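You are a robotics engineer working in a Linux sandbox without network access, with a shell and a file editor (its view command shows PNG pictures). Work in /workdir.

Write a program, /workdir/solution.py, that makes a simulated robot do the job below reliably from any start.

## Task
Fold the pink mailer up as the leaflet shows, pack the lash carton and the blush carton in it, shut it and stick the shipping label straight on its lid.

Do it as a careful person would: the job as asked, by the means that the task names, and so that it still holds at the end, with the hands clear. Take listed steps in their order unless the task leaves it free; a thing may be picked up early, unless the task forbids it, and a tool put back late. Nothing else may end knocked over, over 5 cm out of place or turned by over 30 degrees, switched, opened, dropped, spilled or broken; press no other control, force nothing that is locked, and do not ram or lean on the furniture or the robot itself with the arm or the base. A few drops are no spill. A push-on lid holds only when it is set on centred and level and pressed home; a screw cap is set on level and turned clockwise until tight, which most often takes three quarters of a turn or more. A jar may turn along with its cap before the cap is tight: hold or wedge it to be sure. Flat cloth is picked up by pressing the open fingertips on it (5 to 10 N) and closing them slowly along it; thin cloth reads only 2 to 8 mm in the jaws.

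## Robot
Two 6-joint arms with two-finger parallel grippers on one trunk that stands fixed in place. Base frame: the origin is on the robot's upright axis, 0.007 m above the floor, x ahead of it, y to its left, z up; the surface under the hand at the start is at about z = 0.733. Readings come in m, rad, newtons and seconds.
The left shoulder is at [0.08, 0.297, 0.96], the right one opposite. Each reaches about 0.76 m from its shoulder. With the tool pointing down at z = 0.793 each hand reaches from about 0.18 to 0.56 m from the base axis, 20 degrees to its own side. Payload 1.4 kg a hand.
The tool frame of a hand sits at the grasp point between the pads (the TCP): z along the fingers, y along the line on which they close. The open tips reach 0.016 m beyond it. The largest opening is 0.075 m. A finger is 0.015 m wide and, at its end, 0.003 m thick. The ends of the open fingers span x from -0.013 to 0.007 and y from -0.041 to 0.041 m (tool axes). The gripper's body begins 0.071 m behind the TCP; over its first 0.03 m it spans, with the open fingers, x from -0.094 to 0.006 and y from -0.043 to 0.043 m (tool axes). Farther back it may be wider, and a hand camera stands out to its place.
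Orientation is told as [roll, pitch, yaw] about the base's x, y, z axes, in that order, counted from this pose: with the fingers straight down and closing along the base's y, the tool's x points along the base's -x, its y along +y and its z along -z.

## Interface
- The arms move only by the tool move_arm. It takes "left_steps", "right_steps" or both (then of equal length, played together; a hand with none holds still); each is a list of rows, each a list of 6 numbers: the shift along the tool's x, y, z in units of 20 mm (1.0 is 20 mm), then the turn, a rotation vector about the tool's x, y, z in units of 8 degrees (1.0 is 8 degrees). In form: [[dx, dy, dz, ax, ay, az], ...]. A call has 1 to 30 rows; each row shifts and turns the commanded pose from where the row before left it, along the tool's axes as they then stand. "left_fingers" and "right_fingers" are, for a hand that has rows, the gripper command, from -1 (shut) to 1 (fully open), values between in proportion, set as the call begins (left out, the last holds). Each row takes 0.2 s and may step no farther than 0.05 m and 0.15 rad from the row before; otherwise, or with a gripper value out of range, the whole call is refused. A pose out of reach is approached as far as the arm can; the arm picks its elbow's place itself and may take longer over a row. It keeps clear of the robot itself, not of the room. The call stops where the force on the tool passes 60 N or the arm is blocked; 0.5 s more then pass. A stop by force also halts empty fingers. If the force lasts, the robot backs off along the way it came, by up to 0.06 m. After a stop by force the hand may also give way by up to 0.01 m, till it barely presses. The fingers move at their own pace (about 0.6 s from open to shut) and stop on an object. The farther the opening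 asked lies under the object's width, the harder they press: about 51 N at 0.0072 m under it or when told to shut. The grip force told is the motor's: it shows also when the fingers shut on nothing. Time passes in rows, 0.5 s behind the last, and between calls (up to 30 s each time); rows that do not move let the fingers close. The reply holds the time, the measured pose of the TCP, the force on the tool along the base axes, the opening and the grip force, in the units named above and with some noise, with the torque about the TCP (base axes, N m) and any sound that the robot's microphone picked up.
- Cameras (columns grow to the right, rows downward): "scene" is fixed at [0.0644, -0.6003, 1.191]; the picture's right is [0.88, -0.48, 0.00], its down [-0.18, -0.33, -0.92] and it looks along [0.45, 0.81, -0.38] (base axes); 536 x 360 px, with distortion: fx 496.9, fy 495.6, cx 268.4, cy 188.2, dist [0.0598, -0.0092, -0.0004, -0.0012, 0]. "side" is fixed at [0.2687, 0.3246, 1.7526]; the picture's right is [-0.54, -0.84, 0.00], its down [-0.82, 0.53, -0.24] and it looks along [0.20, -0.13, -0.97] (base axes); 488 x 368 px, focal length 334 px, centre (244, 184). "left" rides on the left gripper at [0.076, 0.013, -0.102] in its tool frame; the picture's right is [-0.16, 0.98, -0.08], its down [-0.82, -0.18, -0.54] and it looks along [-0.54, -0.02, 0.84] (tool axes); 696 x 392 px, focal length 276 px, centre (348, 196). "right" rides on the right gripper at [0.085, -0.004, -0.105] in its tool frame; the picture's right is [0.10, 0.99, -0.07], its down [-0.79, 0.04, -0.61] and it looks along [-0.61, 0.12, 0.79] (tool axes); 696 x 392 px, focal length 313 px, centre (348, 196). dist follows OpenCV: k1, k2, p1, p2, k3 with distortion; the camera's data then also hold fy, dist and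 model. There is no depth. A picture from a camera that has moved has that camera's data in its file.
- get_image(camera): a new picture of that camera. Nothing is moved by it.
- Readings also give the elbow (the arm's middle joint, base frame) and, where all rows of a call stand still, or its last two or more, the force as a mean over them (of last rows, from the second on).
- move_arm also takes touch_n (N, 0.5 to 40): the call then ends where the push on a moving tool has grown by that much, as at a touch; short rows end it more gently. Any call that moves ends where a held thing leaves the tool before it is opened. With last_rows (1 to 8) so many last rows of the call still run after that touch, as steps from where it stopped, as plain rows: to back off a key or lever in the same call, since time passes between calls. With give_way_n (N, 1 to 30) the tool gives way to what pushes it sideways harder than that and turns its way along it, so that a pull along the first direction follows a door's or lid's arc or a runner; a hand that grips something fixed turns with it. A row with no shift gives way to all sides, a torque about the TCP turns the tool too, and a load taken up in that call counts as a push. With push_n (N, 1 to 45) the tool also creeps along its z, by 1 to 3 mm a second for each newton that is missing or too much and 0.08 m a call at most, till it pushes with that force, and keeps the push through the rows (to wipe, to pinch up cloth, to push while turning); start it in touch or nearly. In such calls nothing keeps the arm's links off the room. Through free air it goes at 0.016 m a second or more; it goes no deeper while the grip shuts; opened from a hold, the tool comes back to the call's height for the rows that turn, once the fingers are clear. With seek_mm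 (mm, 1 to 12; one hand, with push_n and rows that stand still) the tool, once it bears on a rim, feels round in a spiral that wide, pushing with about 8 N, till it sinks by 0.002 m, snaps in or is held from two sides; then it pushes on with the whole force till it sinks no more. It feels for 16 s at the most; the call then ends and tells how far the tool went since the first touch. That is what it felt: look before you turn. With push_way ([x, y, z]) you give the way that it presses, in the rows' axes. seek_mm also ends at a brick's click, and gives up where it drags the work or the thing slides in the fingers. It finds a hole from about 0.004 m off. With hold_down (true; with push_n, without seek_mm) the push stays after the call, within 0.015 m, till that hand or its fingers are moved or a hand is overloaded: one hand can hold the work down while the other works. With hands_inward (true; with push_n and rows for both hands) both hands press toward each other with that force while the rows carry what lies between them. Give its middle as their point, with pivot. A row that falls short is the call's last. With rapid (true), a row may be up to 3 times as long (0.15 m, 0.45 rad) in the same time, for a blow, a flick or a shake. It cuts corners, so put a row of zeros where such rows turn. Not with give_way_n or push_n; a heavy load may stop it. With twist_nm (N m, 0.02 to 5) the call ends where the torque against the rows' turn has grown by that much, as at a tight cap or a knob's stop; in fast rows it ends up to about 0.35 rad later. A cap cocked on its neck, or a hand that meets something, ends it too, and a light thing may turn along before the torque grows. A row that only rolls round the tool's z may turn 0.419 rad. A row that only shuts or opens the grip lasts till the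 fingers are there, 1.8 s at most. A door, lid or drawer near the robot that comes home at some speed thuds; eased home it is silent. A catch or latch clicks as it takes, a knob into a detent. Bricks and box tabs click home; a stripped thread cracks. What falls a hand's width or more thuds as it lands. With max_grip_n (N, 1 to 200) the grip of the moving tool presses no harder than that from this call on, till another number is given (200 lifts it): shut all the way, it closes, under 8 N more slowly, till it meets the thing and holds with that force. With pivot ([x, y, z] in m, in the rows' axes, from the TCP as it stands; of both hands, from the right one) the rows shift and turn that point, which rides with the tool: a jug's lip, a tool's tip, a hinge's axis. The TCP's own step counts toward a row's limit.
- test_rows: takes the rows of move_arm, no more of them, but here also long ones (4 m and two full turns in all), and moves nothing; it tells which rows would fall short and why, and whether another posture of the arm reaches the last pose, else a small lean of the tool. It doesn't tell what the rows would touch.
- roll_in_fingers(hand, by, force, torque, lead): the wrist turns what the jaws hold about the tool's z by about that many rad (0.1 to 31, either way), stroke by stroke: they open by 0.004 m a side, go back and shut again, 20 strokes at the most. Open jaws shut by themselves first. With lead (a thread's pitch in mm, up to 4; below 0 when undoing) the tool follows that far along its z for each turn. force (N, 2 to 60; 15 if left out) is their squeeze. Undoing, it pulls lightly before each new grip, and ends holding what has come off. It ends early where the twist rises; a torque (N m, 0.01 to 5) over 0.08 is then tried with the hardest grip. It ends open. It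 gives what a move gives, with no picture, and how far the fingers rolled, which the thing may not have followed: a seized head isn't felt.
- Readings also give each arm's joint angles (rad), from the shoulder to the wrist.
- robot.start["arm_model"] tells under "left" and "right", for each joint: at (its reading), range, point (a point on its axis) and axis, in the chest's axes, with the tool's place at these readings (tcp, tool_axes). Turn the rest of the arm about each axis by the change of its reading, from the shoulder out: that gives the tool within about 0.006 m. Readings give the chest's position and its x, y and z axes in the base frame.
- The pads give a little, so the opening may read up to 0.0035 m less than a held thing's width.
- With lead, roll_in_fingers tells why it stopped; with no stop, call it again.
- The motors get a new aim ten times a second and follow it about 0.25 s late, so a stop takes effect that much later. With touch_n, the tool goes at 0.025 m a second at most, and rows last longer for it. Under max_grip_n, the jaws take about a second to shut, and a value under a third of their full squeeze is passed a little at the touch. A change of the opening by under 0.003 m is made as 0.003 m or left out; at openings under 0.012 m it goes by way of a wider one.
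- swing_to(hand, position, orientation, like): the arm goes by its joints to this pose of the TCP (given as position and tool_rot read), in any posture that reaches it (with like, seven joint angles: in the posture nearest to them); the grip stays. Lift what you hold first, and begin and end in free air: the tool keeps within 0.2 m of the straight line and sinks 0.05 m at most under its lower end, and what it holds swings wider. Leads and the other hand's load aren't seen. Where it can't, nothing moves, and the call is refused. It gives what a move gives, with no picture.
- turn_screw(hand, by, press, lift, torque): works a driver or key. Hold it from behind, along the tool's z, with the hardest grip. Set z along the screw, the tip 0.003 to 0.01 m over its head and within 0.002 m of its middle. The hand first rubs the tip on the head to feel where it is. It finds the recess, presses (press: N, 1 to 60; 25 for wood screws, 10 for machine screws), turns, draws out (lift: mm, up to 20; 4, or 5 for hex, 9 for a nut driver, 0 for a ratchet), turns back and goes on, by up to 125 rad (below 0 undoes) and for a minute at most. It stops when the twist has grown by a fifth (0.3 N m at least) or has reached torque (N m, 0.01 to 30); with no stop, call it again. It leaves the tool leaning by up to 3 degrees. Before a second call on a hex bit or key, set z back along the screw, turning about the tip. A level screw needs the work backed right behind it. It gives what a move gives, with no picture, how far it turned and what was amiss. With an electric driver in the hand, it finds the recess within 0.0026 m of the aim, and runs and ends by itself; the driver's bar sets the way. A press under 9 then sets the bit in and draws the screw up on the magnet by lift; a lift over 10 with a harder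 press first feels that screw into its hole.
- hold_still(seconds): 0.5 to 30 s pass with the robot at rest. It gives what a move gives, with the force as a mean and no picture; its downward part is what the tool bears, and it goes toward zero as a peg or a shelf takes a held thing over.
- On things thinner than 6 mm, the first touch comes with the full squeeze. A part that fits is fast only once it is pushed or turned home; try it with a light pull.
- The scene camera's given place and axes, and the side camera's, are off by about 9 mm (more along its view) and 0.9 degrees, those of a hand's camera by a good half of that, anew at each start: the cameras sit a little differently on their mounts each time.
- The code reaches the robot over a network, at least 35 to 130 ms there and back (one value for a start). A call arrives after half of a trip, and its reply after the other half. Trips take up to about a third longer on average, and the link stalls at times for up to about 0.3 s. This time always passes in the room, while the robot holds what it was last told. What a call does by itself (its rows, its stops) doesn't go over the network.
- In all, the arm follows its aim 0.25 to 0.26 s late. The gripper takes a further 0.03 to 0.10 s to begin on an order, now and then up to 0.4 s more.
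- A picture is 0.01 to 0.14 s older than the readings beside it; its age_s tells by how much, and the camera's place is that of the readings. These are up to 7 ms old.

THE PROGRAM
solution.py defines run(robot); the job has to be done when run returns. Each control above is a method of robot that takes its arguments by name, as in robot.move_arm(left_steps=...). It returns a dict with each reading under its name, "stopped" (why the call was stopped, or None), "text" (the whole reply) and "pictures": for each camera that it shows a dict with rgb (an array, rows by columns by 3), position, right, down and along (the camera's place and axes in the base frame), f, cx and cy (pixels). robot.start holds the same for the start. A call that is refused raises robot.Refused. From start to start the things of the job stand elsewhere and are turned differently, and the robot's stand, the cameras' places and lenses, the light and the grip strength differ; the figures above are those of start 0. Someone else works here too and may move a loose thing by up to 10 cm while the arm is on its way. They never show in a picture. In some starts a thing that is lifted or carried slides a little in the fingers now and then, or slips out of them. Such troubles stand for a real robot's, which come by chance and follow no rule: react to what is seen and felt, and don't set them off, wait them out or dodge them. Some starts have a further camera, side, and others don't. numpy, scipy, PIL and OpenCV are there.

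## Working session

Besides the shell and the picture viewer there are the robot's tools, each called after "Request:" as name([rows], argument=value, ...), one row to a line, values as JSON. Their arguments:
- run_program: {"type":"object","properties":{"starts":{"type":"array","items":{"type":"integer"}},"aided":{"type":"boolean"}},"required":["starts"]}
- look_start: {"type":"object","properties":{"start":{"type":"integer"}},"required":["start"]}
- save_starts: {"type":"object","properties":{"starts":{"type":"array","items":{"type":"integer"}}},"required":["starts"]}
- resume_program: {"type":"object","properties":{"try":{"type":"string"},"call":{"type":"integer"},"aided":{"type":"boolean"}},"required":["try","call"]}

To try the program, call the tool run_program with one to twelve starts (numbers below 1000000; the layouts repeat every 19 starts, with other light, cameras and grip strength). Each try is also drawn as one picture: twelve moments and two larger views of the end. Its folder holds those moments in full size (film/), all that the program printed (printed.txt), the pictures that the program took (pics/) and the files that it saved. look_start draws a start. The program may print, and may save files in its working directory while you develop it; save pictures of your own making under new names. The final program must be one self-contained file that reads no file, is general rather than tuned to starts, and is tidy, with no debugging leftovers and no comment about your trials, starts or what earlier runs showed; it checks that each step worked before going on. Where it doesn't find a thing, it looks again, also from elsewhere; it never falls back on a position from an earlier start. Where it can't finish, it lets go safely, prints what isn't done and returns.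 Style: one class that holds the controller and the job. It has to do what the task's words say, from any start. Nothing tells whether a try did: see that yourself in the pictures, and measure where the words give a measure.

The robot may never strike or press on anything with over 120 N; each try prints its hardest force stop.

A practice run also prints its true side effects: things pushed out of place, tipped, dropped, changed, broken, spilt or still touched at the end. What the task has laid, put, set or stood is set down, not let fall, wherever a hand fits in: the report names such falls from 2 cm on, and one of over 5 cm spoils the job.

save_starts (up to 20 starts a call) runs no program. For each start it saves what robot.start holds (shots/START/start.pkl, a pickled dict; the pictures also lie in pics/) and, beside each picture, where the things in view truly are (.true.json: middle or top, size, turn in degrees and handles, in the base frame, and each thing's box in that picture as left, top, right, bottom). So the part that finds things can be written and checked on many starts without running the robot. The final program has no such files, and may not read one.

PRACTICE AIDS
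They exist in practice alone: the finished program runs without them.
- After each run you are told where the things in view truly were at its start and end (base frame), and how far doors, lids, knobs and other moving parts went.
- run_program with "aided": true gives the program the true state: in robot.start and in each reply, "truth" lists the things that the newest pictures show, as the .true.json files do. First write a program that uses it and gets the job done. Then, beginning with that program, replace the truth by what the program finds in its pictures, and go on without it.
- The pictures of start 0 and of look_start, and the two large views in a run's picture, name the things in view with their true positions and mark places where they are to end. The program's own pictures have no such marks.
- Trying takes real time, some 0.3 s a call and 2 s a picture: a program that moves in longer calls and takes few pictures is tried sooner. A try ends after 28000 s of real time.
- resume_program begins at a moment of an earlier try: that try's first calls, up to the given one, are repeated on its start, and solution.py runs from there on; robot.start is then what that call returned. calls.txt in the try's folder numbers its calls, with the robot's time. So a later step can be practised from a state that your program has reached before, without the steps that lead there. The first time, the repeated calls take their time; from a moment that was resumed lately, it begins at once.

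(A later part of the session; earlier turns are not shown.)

```bash
cd /workdir && cat src/c_calib.py src/c_see.py
```

```text
    # ---------------------------------------------------------------- finding the blank, calibrating on it

    def top_view(self, view, image, height, scale=5):
        """An image laid out on a level plane: rows run along base x from 0, columns along y from -800."""
        x, y = np.mgrid[0:1000:scale, -800:800:scale]
        pixels, depth = project(view, np.stack([x, y, np.full(x.shape, height)], -1))
        return sample(image, pixels), in_view(view, pixels, depth)

    def spot_blank(self, view):
        """The pose at which the flat blank's shape best fits a view, and the contrast of that fit."""
        pink, seen = self.top_view(view, log_pink(view["rgb"]), self.table)
        seen &= self.top_view(view, view["rgb"].max(2), self.table)[0] > 90
        if not seen.any():
            return np.eye(4), 0.0
        pink = (np.clip(pink - np.percentile(pink[seen], 30), 0, 0.4) - 0.17) * seen
        x, y, yaw, contrast = match_shape(pink, OUTLINE, OUTLINE)
        return level_pose(x, y, self.table, yaw), contrast

    def trace_blank(self, view, blank, reaches=(30, 18, 10, 6, 4, 3), leeway=30):
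        """Follows the flat blank's outline in a view.

        Gives the camera's pose in the blank's frame, with a matrix that weighs small changes of it, or None.
        """
        points, ways = along_edges(OUTLINE, 4)
        start, shift = invert(blank) @ view["eye"], np.zeros(6)
        scale = np.array([1, 1, 1, 0.004, 0.004, 0.004])
        pink, lit = log_pink(view["rgb"]), view["rgb"].max(2) > 80
        for reach in reaches:
            eye = start @ nudge(shift * scale)
            pixels, depth = project(view, points, eye)
            normals = unit(project(view, points + ways, eye)[0] - pixels)[:, ::-1] * [-1, 1]
            offset, height = strongest_step(pink, lit, pixels, normals, reach)
            found = in_view(view, pixels, depth) & (height > 0.12)
            if found.sum() < 90:
                return None
            targets, across = (pixels + offset[:, None] * normals)[found], normals[found]

            def misfit(x):
                moved = project(view, points[found], start @ nudge(x * scale))[0]
                return np.r_[((moved - targets) * across).sum(1) / max(0.5, reach / 6), x / leeway]

            fit = least_squares(misfit, shift, loss="cauchy", max_nfev=15)
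            shift = fit.x
            if reach == 6:
                bench = np.median(sample(view["rgb"], (targets + 5 * across)[None])[0], 0)
                pink = cv2.GaussianBlur(np.float32(view["rgb"] @ ([1, -2, 1] / bench)), (0, 0), 0.7)
        if (np.abs(fit.fun) < 1.5).sum() < max(90, 0.65 * found.sum()):
            return None
        spread = np.linalg.inv(fit.jac.T @ fit.jac) * 9 + np.eye(6) * 0.5
        return start @ nudge(shift * scale), np.linalg.cholesky(np.linalg.inv(spread)).T / scale

    def finger_ends(self, hand, views):
        """The open fingers' ends: their places in the tool's frame and their pixels in the hand's camera."""
        light = np.max([view["rgb"].mean(2) for view in views], 0).astype(np.float32)
        self.unhidden[hand] = ndimage.binary_erosion(light > 95, iterations=3, border_value=1)
        ends, pixels = [], []
        for side in (-1, 1):
            end = np.array([6.3, side * (self.opening(hand) / 2 + 1.4), 15.5])
            guess, root = project(views[0], [end, end - [6, 0, 20]], self.mount[hand])[0]
            ahead = unit(guess - root)
            u, v = np.mgrid[-45:30:0.25, -35:35:0.25]
            patch = guess + u[..., None] * ahead + v[..., None] * ahead[::-1] * [-1, 1]
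            values = sample(light, patch)
            labels, count = ndimage.label(values < (np.percentile(values, 1) + np.median(values)) / 2)
            if count:
                finger = labels == 1 + np.argmax(np.bincount(labels.ravel())[1:])
                far = u[finger].max()
                ends.append(end)
                pixels.append(guess + far * ahead + v[finger & (u > far - 2)].mean() * ahead[::-1] * [-1, 1])
        return np.array(ends), np.array(pixels)

    def solve_arms(self, sights, fingers):
        """Fits both arms' errors, the hand cameras' mounts and the blank's pose to the traced views."""
        prior = np.r_[np.array([0.6, 0.8, 0.8, 2, 1, 3, 0.2, 0.5, 0.5]) * DEG, 2, 2, 2, 4, 4, 4, [0.5 * DEG] * 3]
        usual = np.r_[np.zeros(6), np.array([0.1, 0.7, 0.7]) * DEG, np.zeros(9)]
        start = self.box

        def unpack(x):
            arms = {hand: usual + prior * part for hand, part in zip(SIDE, x[4:].reshape(2, -1))}
            return start @ level_pose(*x[:3], x[3] / 200), arms

        def misfit(x):
            blank, arms = unpack(x)
            out = [x[4:]]
            for hand, values in arms.items():
                mount = self.mount[hand] @ nudge(values[12:])
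                for view, (eye, weights) in sights[hand]:
                    gap = invert(blank @ eye) @ true_tool(hand, view["joints"], values[:12]) @ mount
                    out.append(weights @ np.r_[gap[:3, 3], to_rotvec(gap[:3, :3])])
                ends, pixels = fingers[hand]
                out.append((project(view, ends, mount)[0] - pixels).ravel() / 0.5)
            return np.concatenate(out)

        fit = least_squares(misfit, np.zeros(40), max_nfev=6)
        fit = least_squares(misfit, fit.x, loss="soft_l1", f_scale=2, max_nfev=8)
        self.box, arms = unpack(fit.x)
        self.table = self.box[2, 3]
        for hand, values in arms.items():
            self.errors[hand], self.mount[hand] = values[:12], self.mount[hand] @ nudge(values[12:])
            joints = arm_joints(hand, self.aim[hand])[0] - self.trim[hand]
            self.goal[hand] = (true_tool(hand, joints, self.errors[hand]) @ pose(TIP), SLACK)

    def hover(self, hand, x, y, height, roll=0, pitch=0, yaw=0, middle=0.0):
        """A path point over the table, given for the left hand and mirrored about y = middle for the right."""
        side = SIDE[hand]
        return spot(BASE, (x, middle + side * y, self.table + height), hand_rot(side * roll, pitch, side * yaw))

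    def calibrate(self):
        """Looks at the flat blank from several poses of each hand and calibrates arms and cameras on it."""
        blank, contrast = self.spot_blank(self.look("scene"))
        middle = np.clip(blank[1, 3], -100, 130) if contrast > 0.1 else 0.0
        views, sights = {hand: [] for hand in SIDE}, {hand: [] for hand in SIDE}
        for sideways in (middle, middle - 80 * np.sign(middle + 0.1)):
            for place in SURVEY:
                self.move(fingers={hand: 75 for hand in SIDE}, speed=220,
                          **{hand: [self.hover(hand, *place, middle=sideways)] for hand in SIDE})
                for hand in SIDE:
                    view = self.look(hand)
                    views[hand].append(view)
                    blank, contrast = self.spot_blank(view)
                    traced = self.trace_blank(view, blank) if contrast > 0.07 else None
                    if traced:
                        sights[hand].append((view, traced))
            guesses = np.array([view["eye"] @ invert(eye) for hand in SIDE for view, (eye, _) in sights[hand]])
            if len(guesses):
                ends = guesses[:, :3] @ [0, 250, 0, 1]
                typical = guesses[np.linalg.norm(ends[:, None] - ends, axis=2).sum(1).argmin()]
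                self.box = level_pose(*typical[:3, 3], yaw_of(typical))
                for hand in SIDE:
                    sights[hand] = [(view, traced) for view, traced in sights[hand] if np.linalg.norm(
                        (self.box @ traced[0] - view["eye"])[:3, 3]) < 60]
            if min(map(len, sights.values())) >= 5:
                break
        else:
            raise RuntimeError("the flat mailer was not found")
        self.solve_arms(sights, {hand: self.finger_ends(hand, views[hand]) for hand in SIDE})
        self.middle = np.clip(self.box[1, 3], -100, 100)
        for hand in SIDE:
            for view in views[hand]:
                view["eye"] = true_tool(hand, view["joints"], self.errors[hand]) @ self.mount[hand]
        return views

    # ---------------------------------------------------------------- the table and the loose things

    def learn_colours(self, views):
        """Notes how the table and the flat blank look to the camera that took these views."""
        points, ways = along_edges(OUTLINE, 8)
        found = {12: [], -12: []}
        for view in views:
            for out in found:
                pixels, depth = project(view, carry(self.box, points + out * np.cross(ways, (0, 0, 1))))
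                colours = sample(log_colour(view["rgb"]), pixels[None])[0]
                found[out] += list(colours[in_view(view, pixels, depth) & (colours.max(1) > 4.6)])
        self.colours[views[0]["name"]] = [np.median(c - np.mean(c, 1)[:, None], 0) + np.median(c) for c in found.values()]

    def hues(self, view):
        """How much redder, bluer and brighter than the table each pixel is, in logs."""
        red, green, blue = np.moveaxis(log_colour(view["rgb"]) - self.colours[view["name"]][0], 2, 0)
        return red - green, blue - green, green

    def align_camera(self, view):
        """Corrects a fixed camera's pose on the flat blank; a camera that doesn't see it well is left unused."""
        blank, contrast = self.spot_blank(view)
        if np.linalg.norm(carry(blank, (0, 250, 0)) - carry(self.box, (0, 250, 0))) > 80:
            blank = self.box
        traced = self.trace_blank(view, blank, (10, 6, 4, 3), 5)
        if traced:
            view["eye"] = self.fixed_eye[view["name"]] = self.box @ traced[0]
            self.learn_colours([view])

    def mosaic(self, views, images, height, darkest=70):
        """The mean of images, one for each view, laid out at a height over the table; and how many views saw each place."""
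        total, count = 0, 0
        for view, image in zip(views, images):
            layers, seen = self.top_view(view, np.dstack([image, view["rgb"].max(2)]).astype(np.float32), self.table + height)
            seen &= layers[..., -1] > darkest
            total, count = total + layers[..., :-1] * seen[..., None], count + seen
        return np.float32(total / np.maximum(count, 1)[..., None]), count

    def find_table(self, views):
        """Finds the table's near left corner; the frame there has x along the left edge and y to the left."""
        colour, count = self.mosaic(views, (np.dstack(self.hues(view)) * [3, 3, 1] for view in views), 0)
        colour[(count == 0) | (colour[..., 0] > 0.3)] = np.nan

        def steps(yaw, places, axis):
            """The typical change of colour across each line of a turned grid."""
            x, y = np.tensordot(turn(2, yaw)[:2, :2], places, 1)
            values = np.moveaxis(sample(colour, np.dstack([y + 800, x]) / 5), axis, 0)
            return np.linalg.norm(np.median(np.nan_to_num(values[3:] - values[:-3]), 1), axis=1)

        near = {yaw: steps(yaw, np.mgrid[80:420:5, -450:450:10], 0) for yaw in np.arange(-35, 36) * DEG}
        yaw = max(near, key=lambda key: near[key].max())
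        ahead = 90 + 5 * near[yaw].argmax()
        left = steps(yaw, np.mgrid[ahead + 20:ahead + 400:10, 250:900:5], 1)
        self.corner = level_pose(0, 0, self.table, yaw) @ pose((ahead, 255 + 5 * left.argmax() if left.max() > 0.12 else 800, 0))

    def table_margin(self, points):
        """How far the outermost of the points lies inside the table's near and left edges."""
        return (carry(invert(self.corner), points)[..., :2] * [1, -1]).min()

    def carton_pixels(self, view, name):
        """The pixels of a carton's own colour, and those of the yellow stripe that both cartons have."""
        red, blue, _ = self.hues(view)
        own = (blue > 0.45) & (red > 0.12) & (blue - red > 0.17) if name == "lash" else (red > 0.25) & (blue < -0.2)
        return own & (view["rgb"].max(2) > 45), (blue < -0.3) & (red > -0.05)

    def spot_carton(self, views, name):
        """Roughly where a carton lies on the table, or None."""
        votes, count = self.mosaic(views, (self.carton_pixels(view, name)[0] for view in views), 12)
        votes = cv2.blur(votes[..., 0] * np.minimum(count, 4) ** 0.25, (9, 9))[:165, 100:]
        row, col = np.unravel_index(votes.argmax(), votes.shape)
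        return pose((5 * row, 5 * col - 300, self.table)) if votes.max() > 0.3 else None

    def measure_carton(self, view, name, about):
        """A carton's frame (x along it, on its underside) and size, if a hand's view shows it whole near a frame."""
        own, stripe = self.carton_pixels(view, name)
        whole = cv2.morphologyEx(np.uint8(own | stripe), cv2.MORPH_CLOSE, np.ones((7, 7), np.uint8))
        whole = cv2.morphologyEx(whole, cv2.MORPH_OPEN, np.ones((3, 3), np.uint8))
        labels, count = ndimage.label(whole)
        sizes = np.bincount(labels[own], minlength=count + 1)[1:]
        for index in np.argsort(-sizes)[:(sizes > 150).sum()]:
            hull = cv2.convexHull(np.argwhere(labels == index + 1)[:, ::-1].astype(np.float32))[:, 0]
            area, footprint = cv2.intersectConvexConvex(
                *(np.float32(on_plane(view, hull, about[2, 3] + z)) for z in (0, CARTON_HEIGHT)))
            if area > 1000 and in_view(view, hull, np.inf, 1).all():
                (x, y), size, angle = cv2.minAreaRect(footprint)
                frame = level_pose(x, y, about[2, 3], (angle + 90 * (size[1] > size[0])) * DEG)
                size = np.sort(size)[::-1]
                if np.abs(size / CARTONS[name] - 1).max() < 0.2 and np.linalg.norm((frame - about)[:2, 3]) < 160:
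                    return frame, size
        return None

    def trace_label(self, views, frame, reaches=(12, 6, 3), hidden=-12):
        """Fits the label's frame, within its plane, to its edges beyond y = hidden; None if they aren't there."""
        points, ways = along_edges(LABEL, 3)
        for view in views:
            view.update(image=np.minimum(3 * self.hues(view)[2], 1.5), usable=self.unhidden[view["name"]])

        def moved(x):
            return frame @ level_pose(10 * x[0], 10 * x[1], 0, 0.2 * x[2])

        def choose(view, x):
            here, ahead = (project(view, carry(moved(x), p))[0] for p in (points, points + ways))
            return unit(ahead - here)[:, ::-1] * [-1, 1], points[:, 1] > hidden

        x, fitted, shown = follow_edges(views, lambda x: carry(moved(x), points * (1 + x[3] / 100)), choose, 4, reaches)
        return moved(x) if fitted.sum() > max(30, 0.7 * shown.sum()) else None

    def spot_label(self, view):
        """The frame of the label on its dark feeder, with y toward the feeder's back, if a hand's view shows it."""
        red, blue, light = self.hues(view)
        white = np.clip(8 * (blue - red - 0.03), 0, 1) * (light > -0.15) * (red < 0.06)
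        image = (white - np.clip(-4 * (light + 0.1), 0, 1)) * self.unhidden[view["name"]]
        image, seen = self.top_view(view, np.float32(image), self.table + FEEDER_HEIGHT)
        x, y, yaw, contrast = match_shape((image * seen)[:150, :160], LABEL * 0.9, FEEDER_TOP, range(-168, -10, 4))
        frame = level_pose(x, y, self.table + FEEDER_HEIGHT, yaw)
        steep = unit(view["eye"][:3, 3] - frame[:3, 3])[2] > 0.5
        return self.trace_label([view], frame) if contrast > 1.1 and steep else None

    def pointing(self, hand, target, distance):
        """A path point from which the hand's camera sees a place just beyond the open fingertips."""
        heading = np.arctan2(target[1] - 300 * SIDE[hand], target[0] - 60) / DEG
        rots = {lean: aimed(slant(lean, heading), -slant(90, heading)) for lean in range(-10, 61, 7)}
        points = {lean: spot(BASE, target - rot @ [15 - 0.5 * distance, 0, distance], rot) for lean, rot in rots.items()}
        return points[max(points, key=lambda lean: self.ease(hand, points[lean]) - abs(lean - 4) / 3)]

    def look_from(self, **points):
        """Takes hands, with open jaws, to path points; gives their cameras' views from there."""
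        self.move(fingers=dict.fromkeys(points, 75), speed=220, **{hand: [point] for hand, point in points.items()})
        return [self.look(hand) for hand in points]

    def sight_carton(self, name, views):
        """Notes where the views show a carton; tells whether they do."""
        rough = self.spot_carton(views, name)
        if rough is not None:
            nearest = sorted(views, key=lambda view: np.linalg.norm((view["eye"] - rough)[:2, 3]))
            found = (self.measure_carton(view, name, rough) for view in nearest)
            self.cartons[name] = next(filter(None, found), (rough, CARTONS[name]))
        return rough is not None

    def look_round(self, views):
        """Adds to the hands' views until the table, both cartons and the label are found; aligns the fixed cameras."""
        for hand in SIDE:
            self.learn_colours(views[hand])
        for index, place in enumerate(ROUNDS):
            for view in self.look_from(**{hand: self.hover(hand, *place, self.middle) for hand in SIDE}):
                views[view["name"]].append(view)
            for camera in set(self.fixed_eye) - set(self.colours):
                self.align_camera(self.look(camera))
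            label = self.spot_label(views["right"][-1])
            self.label = self.label if label is None else label
            if index and all([self.sight_carton(name, views["left"]) for name in CARTONS]) and self.label is not None:
                return self.find_table(views["left"] + views["right"])
        raise RuntimeError("the label or a carton was not found")

    def find_carton(self, name):
        """Looks at a carton from close above, searching for it if it isn't where it was last seen."""
        for place in (None, None, *ROUNDS):
            if place and not self.sight_carton(name, self.look_from(left=self.hover("left", *place, self.middle))):
                continue
            for distance in (95, 150, 95):
                before = self.cartons[name][0]
                views = self.look_from(left=self.pointing("left", before[:3, 3], distance))
                found = self.measure_carton(views[0], name, before)
                if found:
                    self.cartons[name] = found
                    if np.linalg.norm((found[0] - before)[:2, 3]) < 40:
                        return found
                elif not self.sight_carton(name, views) and distance > 100:
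                    break
        raise RuntimeError(f"the {name} carton was not found")

    def find_label(self):
        """Looks at the label from close above, searching for it if it isn't where it was last seen."""
        for place in (None, None, *ROUNDS):
            if place:
                label = self.spot_label(*self.look_from(right=self.hover("right", *place, self.middle)))
                if label is None:
                    continue
                self.label = label
            label = self.spot_label(*self.look_from(right=self.pointing("right", self.label[:3, 3], 80)))
            if label is not None:
                before, self.label = self.label, label
                if np.linalg.norm((label - before)[:2, 3]) < 30:
                    return
        raise RuntimeError("the label was not found on its feeder")
```

```bash
cd /workdir && cat src/c_track.py src/d_plan.py
```

```text
    # ---------------------------------------------------------------- following the mailer as it is folded

    def evidence(self, view):
        """Adds to a view where it shows pink card (1) or clearly none (-1), and its edges as doubled directions."""
        red, blue, light = self.hues(view)
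        (table, card), arms = self.colours[view["name"]], np.zeros(view["rgb"].shape[:2], np.uint8)
        usual = (card - table) @ [2, -2.5, 0.5]
        pink = np.minimum(4 * (2 * red + 0.5 * blue) / usual - 2.4, view["rgb"][..., 0] / 12 - 3.5).clip(-1, 1)
        for hand in set(SIDE) - {view["name"]}:
            balls = arm_balls(arm_frames(hand, self.read_joints(hand)))
            for pixel, depth, radius in zip(*project(view, balls[:, :3]), balls[:, 3]):
                if depth > 60:
                    cv2.circle(arms, np.int32(pixel).tolist(), int(view["f"] * radius / depth), 1, -1)
        dark = cv2.morphologyEx(np.uint8((light < -0.7) & (pink < 0)), cv2.MORPH_OPEN, np.ones((7, 7), np.uint8))
        other = (arms | dark).astype(bool) & (pink < 0)
        for name in CARTONS:
            other |= self.carton_pixels(view, name)[0]
        pixel = np.linalg.norm((view["eye"] - self.box)[:3, 3]) / view["f"]
        colour = log_colour(view["rgb"])
        slope = cv2.Sobel(colour, -1, 1, 0) + 1j * cv2.Sobel(colour, -1, 0, 1)
        edges = (slope**2).sum(2) / ((np.abs(slope)**2).sum(2) + O('g0', 0.25)) * (1 - cv2.dilate(dark, np.ones((7, 7), np.uint8)))
        edges = cv2.GaussianBlur(np.float32(np.dstack([edges.real, edges.imag])), (0, 0), O('eb', 1.5) / pixel)
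        return dict(view, pink=cv2.resize(np.float32(pink * ~other), None, fx=0.5, fy=0.5, interpolation=cv2.INTER_AREA),
                    edges=edges, pixel=min(pixel, O('pm', 1.3)))

    def agreement(self, views, box, angles):
        """The pink area and the other area that the mailer would cover in the views, and the length of its edges seen."""
        frames = box @ np.array(list(folded(angles).values()))
        corners, points, ahead = (np.einsum("nij,nj->ni", frames[index, :3], places) for index, places in MODEL)
        sums = np.zeros(3)
        for view in views:
            cover = np.zeros_like(view["pink"])
            for polygon in np.int32(8 * project(view, corners)[0].clip(-9e3, 9e3) - 4).reshape(-1, 8, 2):
                cv2.fillConvexPoly(cover, polygon, 1, shift=4)
            covered = view["pink"][cover > 0] * (2 * view["pixel"])**2
            sums[:2] += covered.clip(0).sum(), -covered.clip(None, 0).sum()
            pixels, depth = project(view, points)
            shown = in_view(view, pixels, depth)
            eye = np.einsum("pji,pj->pi", frames[:, :3, :3], view["eye"][:3, 3] - frames[:, :3, 3])[:, None]
            rays = (points[shown] - view["eye"][:3, 3]) @ frames[:, :3, :3]
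            share = (CARD / 2 - eye[..., 2]) / (rays[..., 2] + 1e-9)
            x, y = (np.abs(eye[..., i] + share * rays[..., i] - EXTENTS[:, i, None]) < EXTENTS[:, i + 2, None] for i in (0, 1))
            shown[shown] = ~(x & y & (share > 0) & (share < 0.99)).any(0)
            if shown.any():
                steps = (project(view, ahead[shown])[0] - pixels[shown]) @ [1, 1j]
                found = sample(view["edges"], pixels[shown][None])[0] @ [1, -1j]
                sums[2] -= (found * steps**2 / (np.abs(steps) + 1e-6)).real.sum() * view["pixel"]
        return sums

    def fit_mailer(self, views, names, widely=False):
        """Fits the mailer's pose and the named creases to the views; gives the share of it that they contradict."""
        start = self.box
        guess = np.r_[0, 0, 0, [self.angles[name] for name in names]]
        ranges = [range(-120, 121, 30)] * 2 + [range(-180, 181, 30)] + [
            range(*SWING.get(name.split()[-1], (0, 101)), 4) for name in names]

        def unpack(x):
            angles = {**self.angles, **dict(zip(names, x[3:]))}
            angles.update({side + " top": angles[side + " inner"] for side in SIDE})
            return start @ level_pose(x[0], x[1], 0, x[2] / 120), angles

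        def cost(x):
            pink, other, length = self.agreement(views, *unpack(x))
            return (other - pink) / O('rw', 8) - length + O('pw', 0.5) * np.abs(x - guess)[3:].clip(0, 30).sum()

        def scan(x, indices, stride=1):
            grid = list(product(*(ranges[index][::stride] for index in indices)))
            trials = np.tile(x, (len(grid) + 1, 1))
            trials[1:, indices] = grid
            return min(trials, key=cost)

        def polish(x, count, step):
            simplex = x[:count] + step * np.r_[np.zeros((1, count)), np.eye(count)]
            fit = minimize(lambda part: cost(np.r_[part, x[count:]]), x[:count], method="Nelder-Mead",
                           options=dict(initial_simplex=simplex, xatol=0.7, fatol=3, maxfev=30 * count))
            return np.r_[fit.x, x[count:]]

        x = polish(polish(scan(guess, [0, 1, 2]) if widely else guess, 3, 25), 3, -6)
        for pair in (("left outer", "left inner"), ("right outer", "right inner"), ("back", "lid"), ("lid", "tuck")):
            if set(pair) <= set(names):
                x = scan(x, [3 + names.index(name) for name in pair], 3)
        for step in (4, -4, 2):
            for index in range(3, len(x)):
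                x = scan(x, [index])
            x = polish(x, len(x), step)
        self.box, angles = unpack(x)
        self.angles.update(angles)
        pink, other, _ = self.agreement(views, self.box, angles)
        return (other + 500) / (pink + other + 1)

    def stand_by(self, hand):
        """A path point beside the mailer from which the hand's camera sees all of it."""
        side = SIDE[hand]
        place = np.clip(self.box[0, 3] - 10, 380, 440), np.clip(self.box[1, 3], -100, 200) + 200 * side, self.table + 150
        return spot(BASE, place, aimed(slant(20, -65 * side), slant(90, 150 * side)))

    def locate(self, hands=(), expected=None):
        """Measures the mailer's pose and some creases, given with their expected angles, after hands have stood by.

        Where that doesn't explain the pictures, it searches widely and for all creases.
        """
        if hands:
            self.move(fingers=dict.fromkeys(hands, 0), speed=220, **{hand: [self.stand_by(hand)] for hand in hands})
        self.angles.update(expected or {})
        views = [self.evidence(self.look(camera)) for camera in self.colours]
        doubt = self.fit_mailer(views, list(expected or {})); seen(self, doubt, expected)
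        if doubt > 0.08:
            doubt = self.fit_mailer(views, self.loose_creases(), widely=True); seen(self, doubt, self.loose_creases())
        if doubt > 0.15:
            raise RuntimeError("the mailer was lost from sight")

    def loose_creases(self):
        """The creases that the rolled sides don't hold."""
        return [name for name in list(PANELS)[1:] if "top" not in name and ("wing" in name or name.split()[0] not in self.rolled)
                and not (self.rolled and name in ("front", "back"))]

    # ---------------------------------------------------------------- making room

    def feeder_gap(self, balls):
        """How far the nearest of the balls is from the feeder and its label."""
        return np.inf if self.label is None else block_gap(balls, self.label @ pose((0, 28, -37)), (61, 71, 38))

    def ease(self, hand, *points):
        """How far, roughly in mm, path points stay from the arm's limits, its body and the feeder; 25 is ample."""
        least = 25
        for tip, _ in points:
            joints, room = arm_joints(hand, tip @ pose(-TIP))
            frames = arm_frames(hand, joints)
            least = min(least, 100 * room - 7, body_gap(frames), self.feeder_gap(arm_balls(frames)))
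        return least

    def plan_places(self):
        """Chooses the mailer's pose for each stage: as far right as the feeder lets it and the right hand be."""
        def first_clear(x, heading, least, most, points, margin):
            for y in np.arange(least, most + 1, 10):
                frame = level_pose(x, y, self.table, (heading - 90) * DEG)
                if self.feeder_gap(np.c_[carry(frame, points), np.zeros(len(points))]) > margin:
                    break
            return frame

        depth = np.clip(carry(self.box, OUTLINE)[:, 0].max() - 295, 345, 400)
        self.places = {"flat": first_clear(depth, 10, max(0, self.middle), 160, OUTLINE, 35),
                       "right": first_clear(420, 0, 50, 220, RIGHT_SWEEP, 26),
                       "left": first_clear(415, 2, 30, 110, [(206, -60, 0), (190, 60, 0)], 42)}
        for x in (425, 440, 455):
            self.places["walls"] = first_clear(x, 2, 40, 150, OUTLINE, 50)
            if self.table_margin(carry(self.places["walls"], (-160, -82, 0))) > 25:
                break

    def room_for(self, name, frame, size):
        """How far a carton at a frame is from all that the blank will sweep, the other carton and the table's edge."""
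        points = carry(frame, [(x, y, 0) * np.r_[size, 0] for x in (-0.5, 0, 0.5) for y in (-0.5, 0.5)])
        other, other_size = self.cartons["blush" if name == "lash" else "lash"]
        hubs = np.array([carry(place, HUB) for place in (self.box, *self.places.values())])
        return min(np.linalg.norm(points[:, None] - hubs, axis=2).min() - 260, self.table_margin(points) - 10,
                   block_gap(np.c_[points, np.zeros(6)], other, np.r_[other_size / 2, 20]) - 35)

    def in_nook(self, hand, nook, facing, poses):
        """The path on which a fingertip goes down by a nook of the blank, bears into it and takes it through poses."""
        seat, out = np.array([*nook[:2], 0]), slant(90, nook[2])
        inward = unit(unit([*facing[:2], 0] - seat) - 0.5 * out)

        def point(frame, off=0, z=0, press=0, squeeze=0, lead=0):
            place = carry(frame, seat + off * out + [0, 0, z])
            x, y = place[:2] - [60, 300 * SIDE[hand]]
            rot = hand_rot(-4 * SIDE[hand], min(0, 470 - np.hypot(x, y)) / 6, np.arctan2(y, x) / DEG / 2)
            return spot(BASE, place, rot, lead + frame[:3, :3] @ (squeeze * inward - [0, 0, press]))

        path = [point(poses[0], 9, z) for z in (70, 10)] + [point(poses[0], 9, 0, 1), point(poses[0], 7, 0, 4), point(poses[0], 0, 0, 4, 1)]
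        path += [point(b, 0, 0, 4, 1, 4 * unit(carry(b, seat) - carry(a, seat))) for a, b in zip(poses, poses[1:])]
        return path + [point(poses[-1], 10, 0, 1, -1), point(poses[-1], 22, 15), point(poses[-1], 22, 70)]

    def slide_blank(self, target):
        """Takes the flat blank between two fingertips and slides it toward a pose, as far as one stroke goes."""
        swing, start, end = wrap(yaw_of(target) - yaw_of(self.box)), carry(self.box, HUB), carry(target, HUB)
        strokes = []
        for part in {np.clip(swing, -limit * DEG, limit * DEG) for limit in (0, 25, 40, 55, 75)}:
            poses = []
            for share in np.linspace(0, 1, 7):
                nearer = 35 * share * min(1, abs(swing - share * part) / 0.4)
                hub = start + min(1, 1.5 * share) * (end - start) - [nearer, 0, 0]
                poses.append(level_pose(*hub, yaw_of(self.box) + share * part) @ pose(-HUB))
            for pair in NOOKS:
                left, right = sorted(pair, key=lambda nook: -poses[3][1, :2] @ nook[:2])
                paths = {"left": self.in_nook("left", left, right, poses), "right": self.in_nook("right", right, left, poses)}
                abreast = min(frame[1, :2] @ unit(np.subtract(left[:2], right[:2])) for frame in poses)
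                ease = min(self.ease(hand, *path[::3]) for hand, path in paths.items()) if abreast > 0.5 else -200
                ease = min(ease, 2 * self.table_margin([tip[:3, 3] for path in paths.values() for tip, _ in path[2:-3]]) - 10)
                strokes.append((min(ease, 10) + 20 * abreast + 25 * abs(part) - 20 * (part == 0), paths, poses[-1]))
        score, paths, self.box = max(strokes, key=lambda stroke: stroke[0])
        self.move(fingers={hand: 0 for hand in SIDE}, speed=200, **{hand: path[:2] for hand, path in paths.items()})
        self.settle(*SIDE, within=2); status(self, "over", *SIDE)
        self.move(speed=100, **{hand: path[2:-3] for hand, path in paths.items()}); status(self, f"slid {score:.0f} to {yaw_of(self.box) / DEG + 90:.0f}", *SIDE)
        for _ in range(2):
            lags = {hand: (self.goal[hand][0] - self.tip(hand))[:3, 3] * [1, 1, 0] for hand in SIDE}
            if max(map(np.linalg.norm, lags.values())) > 10:
                self.move(**{hand: [(self.goal[hand][0], self.goal[hand][1] + [np.clip(0.18 * lag, -6, 6), (0, 0, 0)])]
                             for hand, lag in lags.items()}); status(self, "slid on", *SIDE)
        self.move(**{hand: path[-3:] for hand, path in paths.items()})

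    def bring_blank(self):
        """Slides the flat blank until it lies with its lid away from the robot and its left back ear in reach."""
        target = self.places["flat"]
        for stroke in range(10):
            off = (self.box - target)[:2, 3]
            if (abs(wrap(yaw_of(target) - yaw_of(self.box))) < (6 + stroke) * DEG and -25 < off[1] < 60 and off[0] > -15
                    and carry(self.box, (-147, 88, 0))[0] < 480 + 2 * stroke):
                return
            self.slide_blank(target)
            relocate(self)
        raise RuntimeError("the flat mailer could not be slid into place")
```

```bash
cd /workdir && cat src/e_fold.py
```

```text
    # ---------------------------------------------------------------- path points on the mailer

    def near(self, hand, place, along, camera=(0, -1, 0), push=(0, 0, 0), pad=(0, 0, 0), on=BASE, at=None):
        """A path point in the mailer's frame, given for the left hand and mirrored for the right.

        pad leads from place to the middle of the jaws; on is a panel's frame that carries it all along.
        """
        mirror = np.diag([SIDE[hand], 1, 1])
        flip = mirror @ on[:3, :3]
        rot = aimed(flip @ along, flip @ camera)
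        shift = rot[:, 1] * np.sign(rot[:, 1] @ flip @ pad) * np.linalg.norm(pad)
        return spot(self.box, mirror @ carry(on, place) + shift, rot, mirror @ push, None if at is None else mirror @ at)

    def panel(self, name, **angles):
        """A panel's frame in the mailer's, with some creases at other angles; wing stands for the left wing."""
        return folded({**self.angles, **angles, "left wing": angles.get("wing", 0)})[name]

    def place_of(self, hand):
        """Where a hand's fingertips are in the mailer's frame, mirrored for the right hand."""
        return carry(invert(self.box), self.tip(hand)[:3, 3]) * [SIDE[hand], 1, 1]

    def lag(self, hand):
        """How far a hand's fingertips are from their goal, along the base's axes."""
        return (self.tip(hand) - self.goal[hand][0])[:3, 3]

    def shifted(self, hand, by):
        """The path point, without a push, that lies by so much (mailer's axes, mirrored) from the hand's goal."""
        return pose(self.box[:3, :3] @ (np.array([SIDE[hand], 1, 1]) * by)) @ self.goal[hand][0], SLACK

    def rise(self, hand, height=110):
        """Path points that take the load off a hand and raise it clear of the walls."""
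        return [self.shifted(hand, (0, 0, 0)), self.shifted(hand, (0, -10, max(0, height - self.place_of(hand)[2])))]

    def on_floor(self, z, press=0):
        return self.near("right", (0, 26, z), slant(32, 2), slant(90, -192), (0, 0, -press))

    def hold_floor(self):
        """Presses the mailer's floor on the table with the right hand's shut fingers."""
        self.move(fingers={"right": 0}, speed=200, right=[self.on_floor(z) for z in (60, 10, 4)] + [self.on_floor(4, 25)]); status(self, "hold", "right")

    def let_go(self, hand, back, width=30):
        """Takes the load off a hand, opens it to width and draws it back."""
        if self.load[hand].any():
            self.move(**{hand: [self.shifted(hand, (0, 0, 0))]})
        self.move(fingers={hand: width}, **{hand: [self.shifted(hand, by) for by in ((0, 0, 0), (0, 0, 0), back)]})

    def grip(self, hand, force=200):
        """Shuts the jaws where they are; gives the width of what they hold."""
        self.move(fingers={hand: 0}, squeeze=force, **{hand: [self.goal[hand]] * (2 if force > 50 else 4)})
        return self.opening(hand)

    # ---------------------------------------------------------------- folding the tray

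    def by_edge(self, hand, crease, y, pitch=0.0):
        """Gives a function for path points on arcs about the crease of a side panel that lies flat."""
        def arc(radius, angle, lean, inward=0, lift=0, pad=0, z=0):
            c, s = np.cos(angle * DEG), np.sin(angle * DEG)
            return self.near(hand, (crease - radius * c, y, z + radius * s), slant(lean, 0) + [0, pitch, 0], pad=(pad, 0, 0),
                             push=(inward * c + lift * s, 0, lift * c - inward * s))
        return arc

    def prise(self, hand, arc, length, top=46):
        """Bends a flat side panel up by its cut edge, so that it stays ajar."""
        self.move(fingers={hand: 0}, speed=200, **{hand: [arc(length + 8, 0, 3, z=z) for z in (60, 8)]})
        path = [arc(length + 8, 0, 3, 0, -4)] * 2 + [arc(length + 4, 0, 3, 3, -4), arc(length, 0, 3, 6, -4), arc(length, 0, 3, 5.5, -1)]
        path += [arc(length, a, 3 - 0.4 * a, 5.5, 1.6 * min(1, a / 13)) for a in np.array([0, 0.1, 0.25, 0.5, 0.75, 1]) * top]
        self.move(speed=100, **{hand: path})
        status(self, "V", hand)
        self.move(fingers={hand: 0}, **{hand: [arc(length + 2, top - 6, -10), arc(length + 20, top - 16, 5)]})

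    def pinch(self, hand, arc, length, depth=26):
        """Gets a finger under a panel that is ajar and pinches it."""
        self.move(fingers={hand: 30}, **{hand: [arc(length + 20, 16, 35, pad=15), arc(length + 12, 0, 48, pad=15, z=10)]})
        status(self, "before", hand)
        self.move(speed=60, **{hand: [arc(length - 10, 0, 48, 1, 0, 15, z=9)]})
        status(self, "in", hand)
        self.move(speed=80, **{hand: [arc(length - 14, 28, 48, 2, 1, 15), arc(length - depth, 42, 48, 1, 1, 15)]})
        status(self, "under", hand)
        self.move(fingers={hand: 0}, squeeze=200, speed=40, **{hand: [arc(length - depth, 42, 48)]})
        status(self, "grip", hand)
        return self.opening(hand) > 1

    def on_front_wall(self, hand, angle, push=(0, 0, 0), back=0, lift=0, x=-45, lean=30, draw=1 / 3, at=None):
        """The path point at which a hand has the front wall between its jaws."""
        along = slant(90, 90 - lean)
        return self.near(hand, (x, -82.5, CARD / 2) - back * along, along, (-1, 0, 0), push,
                         on=pose((0, -lift * draw, lift)) @ folded({"front": angle})["front"], at=at)

    def on_wing(self, wall, lid=0, push=(0, 0, 0), depth=0, lift=0, tilt=0, dip=30, rake=11, gap=0, at=None):
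        """The path point at which the left hand has the lid's wing between its jaws, the floor tilted about its front edge."""
        frame = pose((0, -56.5 - lift / 3, lift), turn(0, tilt * DEG)) @ pose((0, 56.5, 0))
        frame = frame @ folded({"back": wall - tilt, "lid": lid})["lid"]
        along = turn(1, rake * DEG) @ slant(90, -dip)
        return self.near("left", (-96, 184, CARD / 2) + depth * along, along, (0, -1, 0), push, (0, 0, gap / 2), frame, at)

    def take_ear(self, wall, pitch):
        """Pinches a wall's left ear; gives a function for path points that swing the wall."""
        way = PANELS[wall][1][1]
        for _ in range(4):
            self.prise("left", self.by_edge("left", -95, 82 * way), 52)
            if self.pinch("left", self.by_edge("left", -95, 90 * way, pitch), 52):
                break
        else:
            raise RuntimeError("no ear")
        grasp = invert(self.box) @ self.tip("left")

        def point(angle, push=(0, 0, 0), back=0):
            tip = folded({wall: angle})[wall] @ grasp @ pose((0, 0, -back))
            return spot(self.box, tip[:3, 3], tip[:3, :3], push)
        return point

    def bend_back_wall(self, target):
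        """Bends the back wall up a little by its left ear, and draws the blank by that ear to a pose."""
        self.hold_floor()
        ear = self.take_ear("back", -0.2)
        self.move(left=[ear(15, (0, -0.5, 2)), ear(35, (0, -1, 1.5)), ear(58, (0, -1, 1)), ear(58, (0, 0, -3))]); status(self, 58, "left"); snap(self, "l")
        self.move(left=[ear(30, (0, 0, -1))])
        self.move(speed=200, right=[self.on_floor(4), self.on_floor(60)]); status(self, "free", "left")
        self.box = target
        self.move(speed=120, left=[ear(30)], right=[self.on_floor(60)])
        self.settle("left", within=3); status(self, "drawn", "left")
        self.hold_floor()
        self.move(fingers={"left": 26}, left=[ear(30, back=back) for back in (0, 0, 0, 50)]); status(self, "off", "left")

    def raise_front_wall(self):
        """Pulls the front wall up by its left ear and takes it over with the right hand."""
        ear = self.take_ear("front", 0.45)
        self.move(left=[ear(15, (0, 0.5, 2)), ear(32, (0, 1, 1.5)), ear(52, (0, 1, 1)), ear(52, (0, 0, -3))]); status(self, 50, "left")
        self.move(fingers={"right": 34}, speed=200, right=self.rise("right", 80) + [self.on_front_wall("right", 56, back=66)]); status(self, "over", "left")
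        self.move(speed=100, right=[self.on_front_wall("right", 50, back=55), self.on_front_wall("right", 50)]); snap(self, "f")
        self.grip("right"); status(self, "pinch", "right")
        self.move(fingers={"left": 26}, left=[ear(50, back=back) for back in (0, 0, 0, 50)]); status(self, "off", "left")
        wall = lambda angle, press=0: self.on_front_wall("right", angle, (0, 0, -press), at=(-30, O('ay', -15), 0))
        self.move(right=[wall(70, 6)] + [wall(O('fw', 130), 6)] * 4, left=[self.shifted("left", (-30, 0, 20))]); status(self, "bent", "right"); snap(self, "r t")
        self.move(right=[wall(90, 2), wall(64)])

    def raise_back_wall(self):
        """Swings the blank up by a wing of its lid, pinches that wing and creases the back wall between both hands."""
        wall = lambda *a, **k: self.on_front_wall("right", *a, **k)
        low = lambda x, y, z: self.near("left", (x, y, z), slant(53, 5), pad=(0, 0, 36))
        self.box = self.box @ pose((0, -30, 0))
        self.move(fingers={"left": 72}, speed=200, right=[wall(46)],
                  left=[self.shifted("left", (-20, 0, 40)), low(-190, 170, 70), low(-175, 185, 14)]); status(self, "by", "left")
        self.move(speed=100, left=[low(-96, 190, 14)]); status(self, "in", "left")
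        for front, lift, tilt, angle, dip, rake, gap, away in (
                (46, 5, 8, 36, -4, 27, 24, 0), (50, 10, 22, 55, 10, 22, 6, 0), (54, 15, 37, 74, 22, 15, 6, 15), (56, 15, 48, 90, 30, 11, 6, 15)):
            self.box, pull = self.box @ pose((0, away, 0)), 1.3 * slant(180 + angle, 90)
            self.move(fingers={"left": gap + 3}, left=[self.on_wing(angle, 0, pull, 0, lift, tilt, dip, rake, gap)],
                      right=[wall(front, 0.3 * pull, lift=lift)]); status(self, "swung", "left", "right")
        self.grip("left"); status(self, "lid", "left", "right")
        depth = self.place_of("left")[0] + 96 + self.place_of("right")[0] + 45

        def bend(*steps):
            paths = {"left": [], "right": []}
            for front, lift, tilt, angle, lid, pull, press in steps:
                push = np.array([0, -pull, -press])
                at = (-25, 20, 70 + lift + 1.5 * tilt) if lift else carry(folded({"back": angle})["back"], (-70, 112, 0))
                paths["left"].append(self.on_wing(angle, lid, push, depth, lift, tilt, at=at))
                paths["right"].append(wall(front, -push, lift=lift, at=at) if lift else wall(front, (0, pull, -3)))
            self.move(**paths); status(self, f"bend {steps[-1][3:]}", "left", "right"); snap(self, "l")

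        bend((62, 25, 30, 96, 0, 4.5, 2.5), (66, 38, 10, 104, 0, 4.5, 2.5), (66, 48, -12, 124, 0, 4.5, 1.5))
        bend((62, 0, 0, 130, -12, O('p1', 2), O('p2', 7)))
        bend((62, 0, 0, 140, -42, 0, 13))
        bend((62, 0, 0, 148, -50, 0, 26))
        self.note(self.robot.hold_still(seconds=9)); status(self, "held", "left", "right")
        bend((62, 0, 0, 135, -45, 0, 7), (62, 0, 0, 100, -26, 0.5, 0))
        self.move(fingers={"left": 40}, left=[self.on_wing(94, -24, depth=depth - out) for out in (0, 0, 60)]); status(self, "off", "left")

    def holding(self, hand, angle, press=0, lift=0, back=0):
        """The path point at which a hand holds the mailer by its front wall."""
        x, lean, short = (-32, 44, 24) if self.angles[hand + " inner"] > 75 else (-40, 40, 6)
        return self.on_front_wall(hand, angle, (0, 0, -press), back + short, lift, x, lean, 0, (-25, -48, 0))

    def hold_front_wall(self, hand, target=None):
        """Pinches the front wall, takes the mailer to a pose and presses it on the table with that wall upright."""
        angle = self.angles["front"]
        self.move(fingers={hand: 42}, speed=200, **{hand: [self.aside(hand), self.holding(hand, angle, back=66)]})
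        self.move(**{hand: [self.holding(hand, angle)]})
        self.grip(hand); status(self, "grip", hand)
        if target is not None:
            up, self.box = self.holding(hand, angle - 5, lift=8), target
            self.move(**{hand: [up] + [self.holding(hand, angle - 5, lift=8)] * 2})
        self.move(speed=80, **{hand: [self.holding(hand, angle, 2), self.holding(hand, 90, 12.5)]}); status(self, "hold", hand)

    def leave_front_wall(self, hand):
        self.let_go(hand, (-30, 0, 55), 34)
        self.move(speed=200, **{hand: [self.aside(hand)]})

    def fold_ear(self, hand, wall):
        way, name = 1 if wall == "back" else -1, f"left {wall} ear"
        keys = ((self.angles[wall], 46, -10, -72), (88, 49, 50, -42), (88, 48, 84, -97), (85, 51, 87, -87)) if way > 0 else (
            (self.angles[wall], 45, 50, -150), (86, 45, 35, -140), (84, 40, 18, -128), (80, 34, 5, -120))

        def point(angle, pull=0, gap=4, up=0, radius=39):
            tilt, lean, heading, camera = (np.interp(angle, (0, 55, 95, 140), values) for values in zip(*keys))
            frame = folded({wall: tilt, name: angle})[name]
            return self.near(hand, carry(frame, (-95 - radius, way * (76 + 7 * way), -gap)) + [0, 0, up], slant(lean, heading), slant(90, camera), frame[:3, :3] @ [pull / 4, 0, pull])
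        start = min(40, self.angles[f"{hand} {wall} ear"])
        self.move(fingers={hand: 0}, speed=200, **{hand: [point(0, 0, 5, 60, 90), point(min(0, start), 0, 19 + 5 * way, 6, 72), point(start, 0, 19 + 5 * way, 4)]}); status(self, "at", hand)
        self.move(speed=100, **{hand: [point(a, 0.6 + a / 50) for a in (15, 35, 55, 75, 95)]}); status(self, 90, hand)
        self.move(speed=100, **{hand: [point(120, 2.8)] + [point(150, 3.2)] * 3}); status(self, 140, hand); snap(self, "t")
        self.move(**{hand: [point(125, 1), point(100, up=8), point(75, up=14), point(60, gap=14, up=16)]}); status(self, "off", hand)
        self.move(**{hand: [self.shifted(hand, (-70, 0, 30))]})

    def on_strip(self, hand, outer, ridge, radius, lean, pull=0, gap=0, z=-3, pitch=0.55):
        frame = folded({"left outer": outer, "left top": ridge / 2, "left inner": ridge / 2})["left inner"]
        return self.near(hand, carry(frame, (-168 - radius, -12, z)), slant(lean, 0) + [0, pitch, 0], push=frame[:3, :3] @ [0, 0, pull], pad=(-gap / 2, 0, 0))

    def right_back_wall(self, hand):
        """Pulls the back wall upright by the ear that is folded in."""
        ear = carry(folded({"left back ear": self.angles[hand + " back ear"]})["left back ear"], (-128, 88, CARD / 2))

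        def point(wall, back=0, *push):
            return self.near(hand, ear - back * along, along, (0, 0, 1), *push, on=self.panel("back", back=wall))

        along, wall = unit((0.1, -1, -0.6)), self.angles["back"]
        self.move(fingers={hand: 34}, speed=200, **{hand: [point(wall, back) for back in (60, 45, 0)]}); status(self, "astride", hand)
        self.grip(hand, 10)
        self.move(**{hand: [point(100, 0, (0, -0.7, -2))] * 3}); status(self, "pulled", hand)
        self.move(fingers={hand: 34}, **{hand: [point(96, back) for back in (0, 0, 60)]})

    def lift_side(self, hand):
        """Takes a side's strip between the jaws while the other hand lifts the mailer, and bends it up at its foot."""
        def point(outer, ridge, lift=0, pull=0, gap=0, back=0):
            frame, along = folded({"left outer": outer, "left top": ridge / 2, "left inner": ridge / 2})["left inner"], unit((1, 0.6, 0))
            return self.near(hand, (-205, -12, CARD / 2) - back * along, along, push=frame[:3, :3] @ [-pull, 0, lift], pad=(0, 0, gap / 2), on=frame)
        low = lambda x, z: self.near(hand, (x, -12, z), slant(50, 0) + [0, 0.6, 0], pad=(0, 0, 33))
        other = OTHER[hand]
        slack = 90 if self.angles[other + " inner"] > 60 else O('sl', 44)
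        self.move(fingers={hand: 66}, speed=200, **{hand: [low(-255, 80), low(-250, 10)]}); status(self, "by", hand)
        self.move(**{other: [self.holding(other, slack, lift=O('up', 42))]}); status(self, "lifted", other); snap(self, "F")
        self.move(speed=100, **{hand: [low(-200, 10)]}); status(self, "at", hand)
        self.move(speed=80, **{other: [self.holding(other, slack), self.holding(other, 90, 12.5)]})
        self.move(fingers={hand: 0}, squeeze=200, **{hand: [point(10, 28, 1, 1, 50), point(16, 24, 2, 1, 20), point(22, 18, 3, 1)]}); status(self, "pinch", hand, other)
        self.move(**{hand: [point(a, r, O('lf', 3.5), O('pl', 1.5)) for a, r in ((36, 10), (55, 5), (75, 3), (92, 3), (92, 3), (92, 3))]}); status(self, "up", hand, other); snap(self, "f")
        self.move(**{hand: [point(70, 0, 1), point(50, 0)]})
        self.move(fingers={hand: 30}, **{hand: [point(50, 0, back=back) for back in (0, 0, 45)]}); status(self, "off", hand, other)

    def roll_side(self, hand):
        point = lambda *a, **k: self.on_strip(hand, *a, **k)
        self.heard = []
        outer, ridge = self.angles[f"{hand} outer"], self.angles[f"{hand} top"] + self.angles[f"{hand} inner"]
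        self.move(fingers={hand: 0}, **{hand: [point(outer, ridge, 85, 40, z=-22), point(outer, ridge, 33, 46, z=-18)]}); status(self, "under", hand)
        self.move(**{hand: [point(a, 4, 33, 46 - (a - 55) * 0.75, (a - 45) / 25) for a in (62, 76, 90)]}); status(self, "up", hand); snap(self, "f")
        self.move(fingers={hand: 64}, **{hand: [point(90, 12, 37, 18, 1.8, g) for g in (10, 37, 64)]}); status(self, "open", hand)
        self.move(**{hand: [point(90, a, 42, 18, 4, 64) for a in (30, 55)]}); status(self, 55, hand)
        self.move(fingers={hand: 58}, **{hand: [point(90, a, 38, 8, 4, 58) for a in (80, 105)]}); status(self, 105, hand); snap(self, "f")
        astride = lambda z, gap, press=0, y=-12, pitch=0.55: self.near(hand, (-100 + gap / 2, y, z), (0, pitch, -1), push=(0, 0, -press), at=(-95, O('ry', -25), 63) if press > 10 else None)
        for gap, z, press in ((48, 39, 5), (38, 26, 5), (29, 17, 1)):
            self.move(fingers={hand: gap}, squeeze=200, **{hand: [astride(z, gap, press, 12 - gap / 2, 0.8 - gap / 200)]}); status(self, gap, hand)
        for squeeze, z, pull in ((16, 24, 2), (30, 26, 3), (200, 26, 3), (200, 30, 5)):
            self.move(fingers={hand: 0}, squeeze=squeeze, **{hand: [astride(z, 10, -pull, 2, 0.7)] * 4}); status(self, f"soft {squeeze}", hand)
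            if self.opening(hand) < 13:
                break
        for press in (14, 22, 30):
            self.move(fingers={hand: 0}, squeeze=7, **{hand: [astride(12, 10, press, 2, 0.7)] * 3}); status(self, f"pressed {press}", hand)
            if any("click" in sound for sound in self.heard):
                break
        self.move(**{hand: [astride(14, 10, 0, 2, 0.7)]})

    def press_ridge(self, hand):
        """Presses the tabs of a rolled side home."""
        point = lambda z, press=0: self.near(hand, (-89, -8, z), (0.08, 0.45, -1), (-1, 0, 0), (0, 0, -press))
        self.move(fingers={hand: 0}, speed=200, **{hand: [self.aside(hand), point(90), point(74)]})
        for press in (6, 15, 25):
            self.move(**{hand: [point(66, press)] * 2}); status(self, press, hand)
        self.move(speed=200, **{hand: [point(68), point(100), self.aside(hand)]}); status(self, "off")
```

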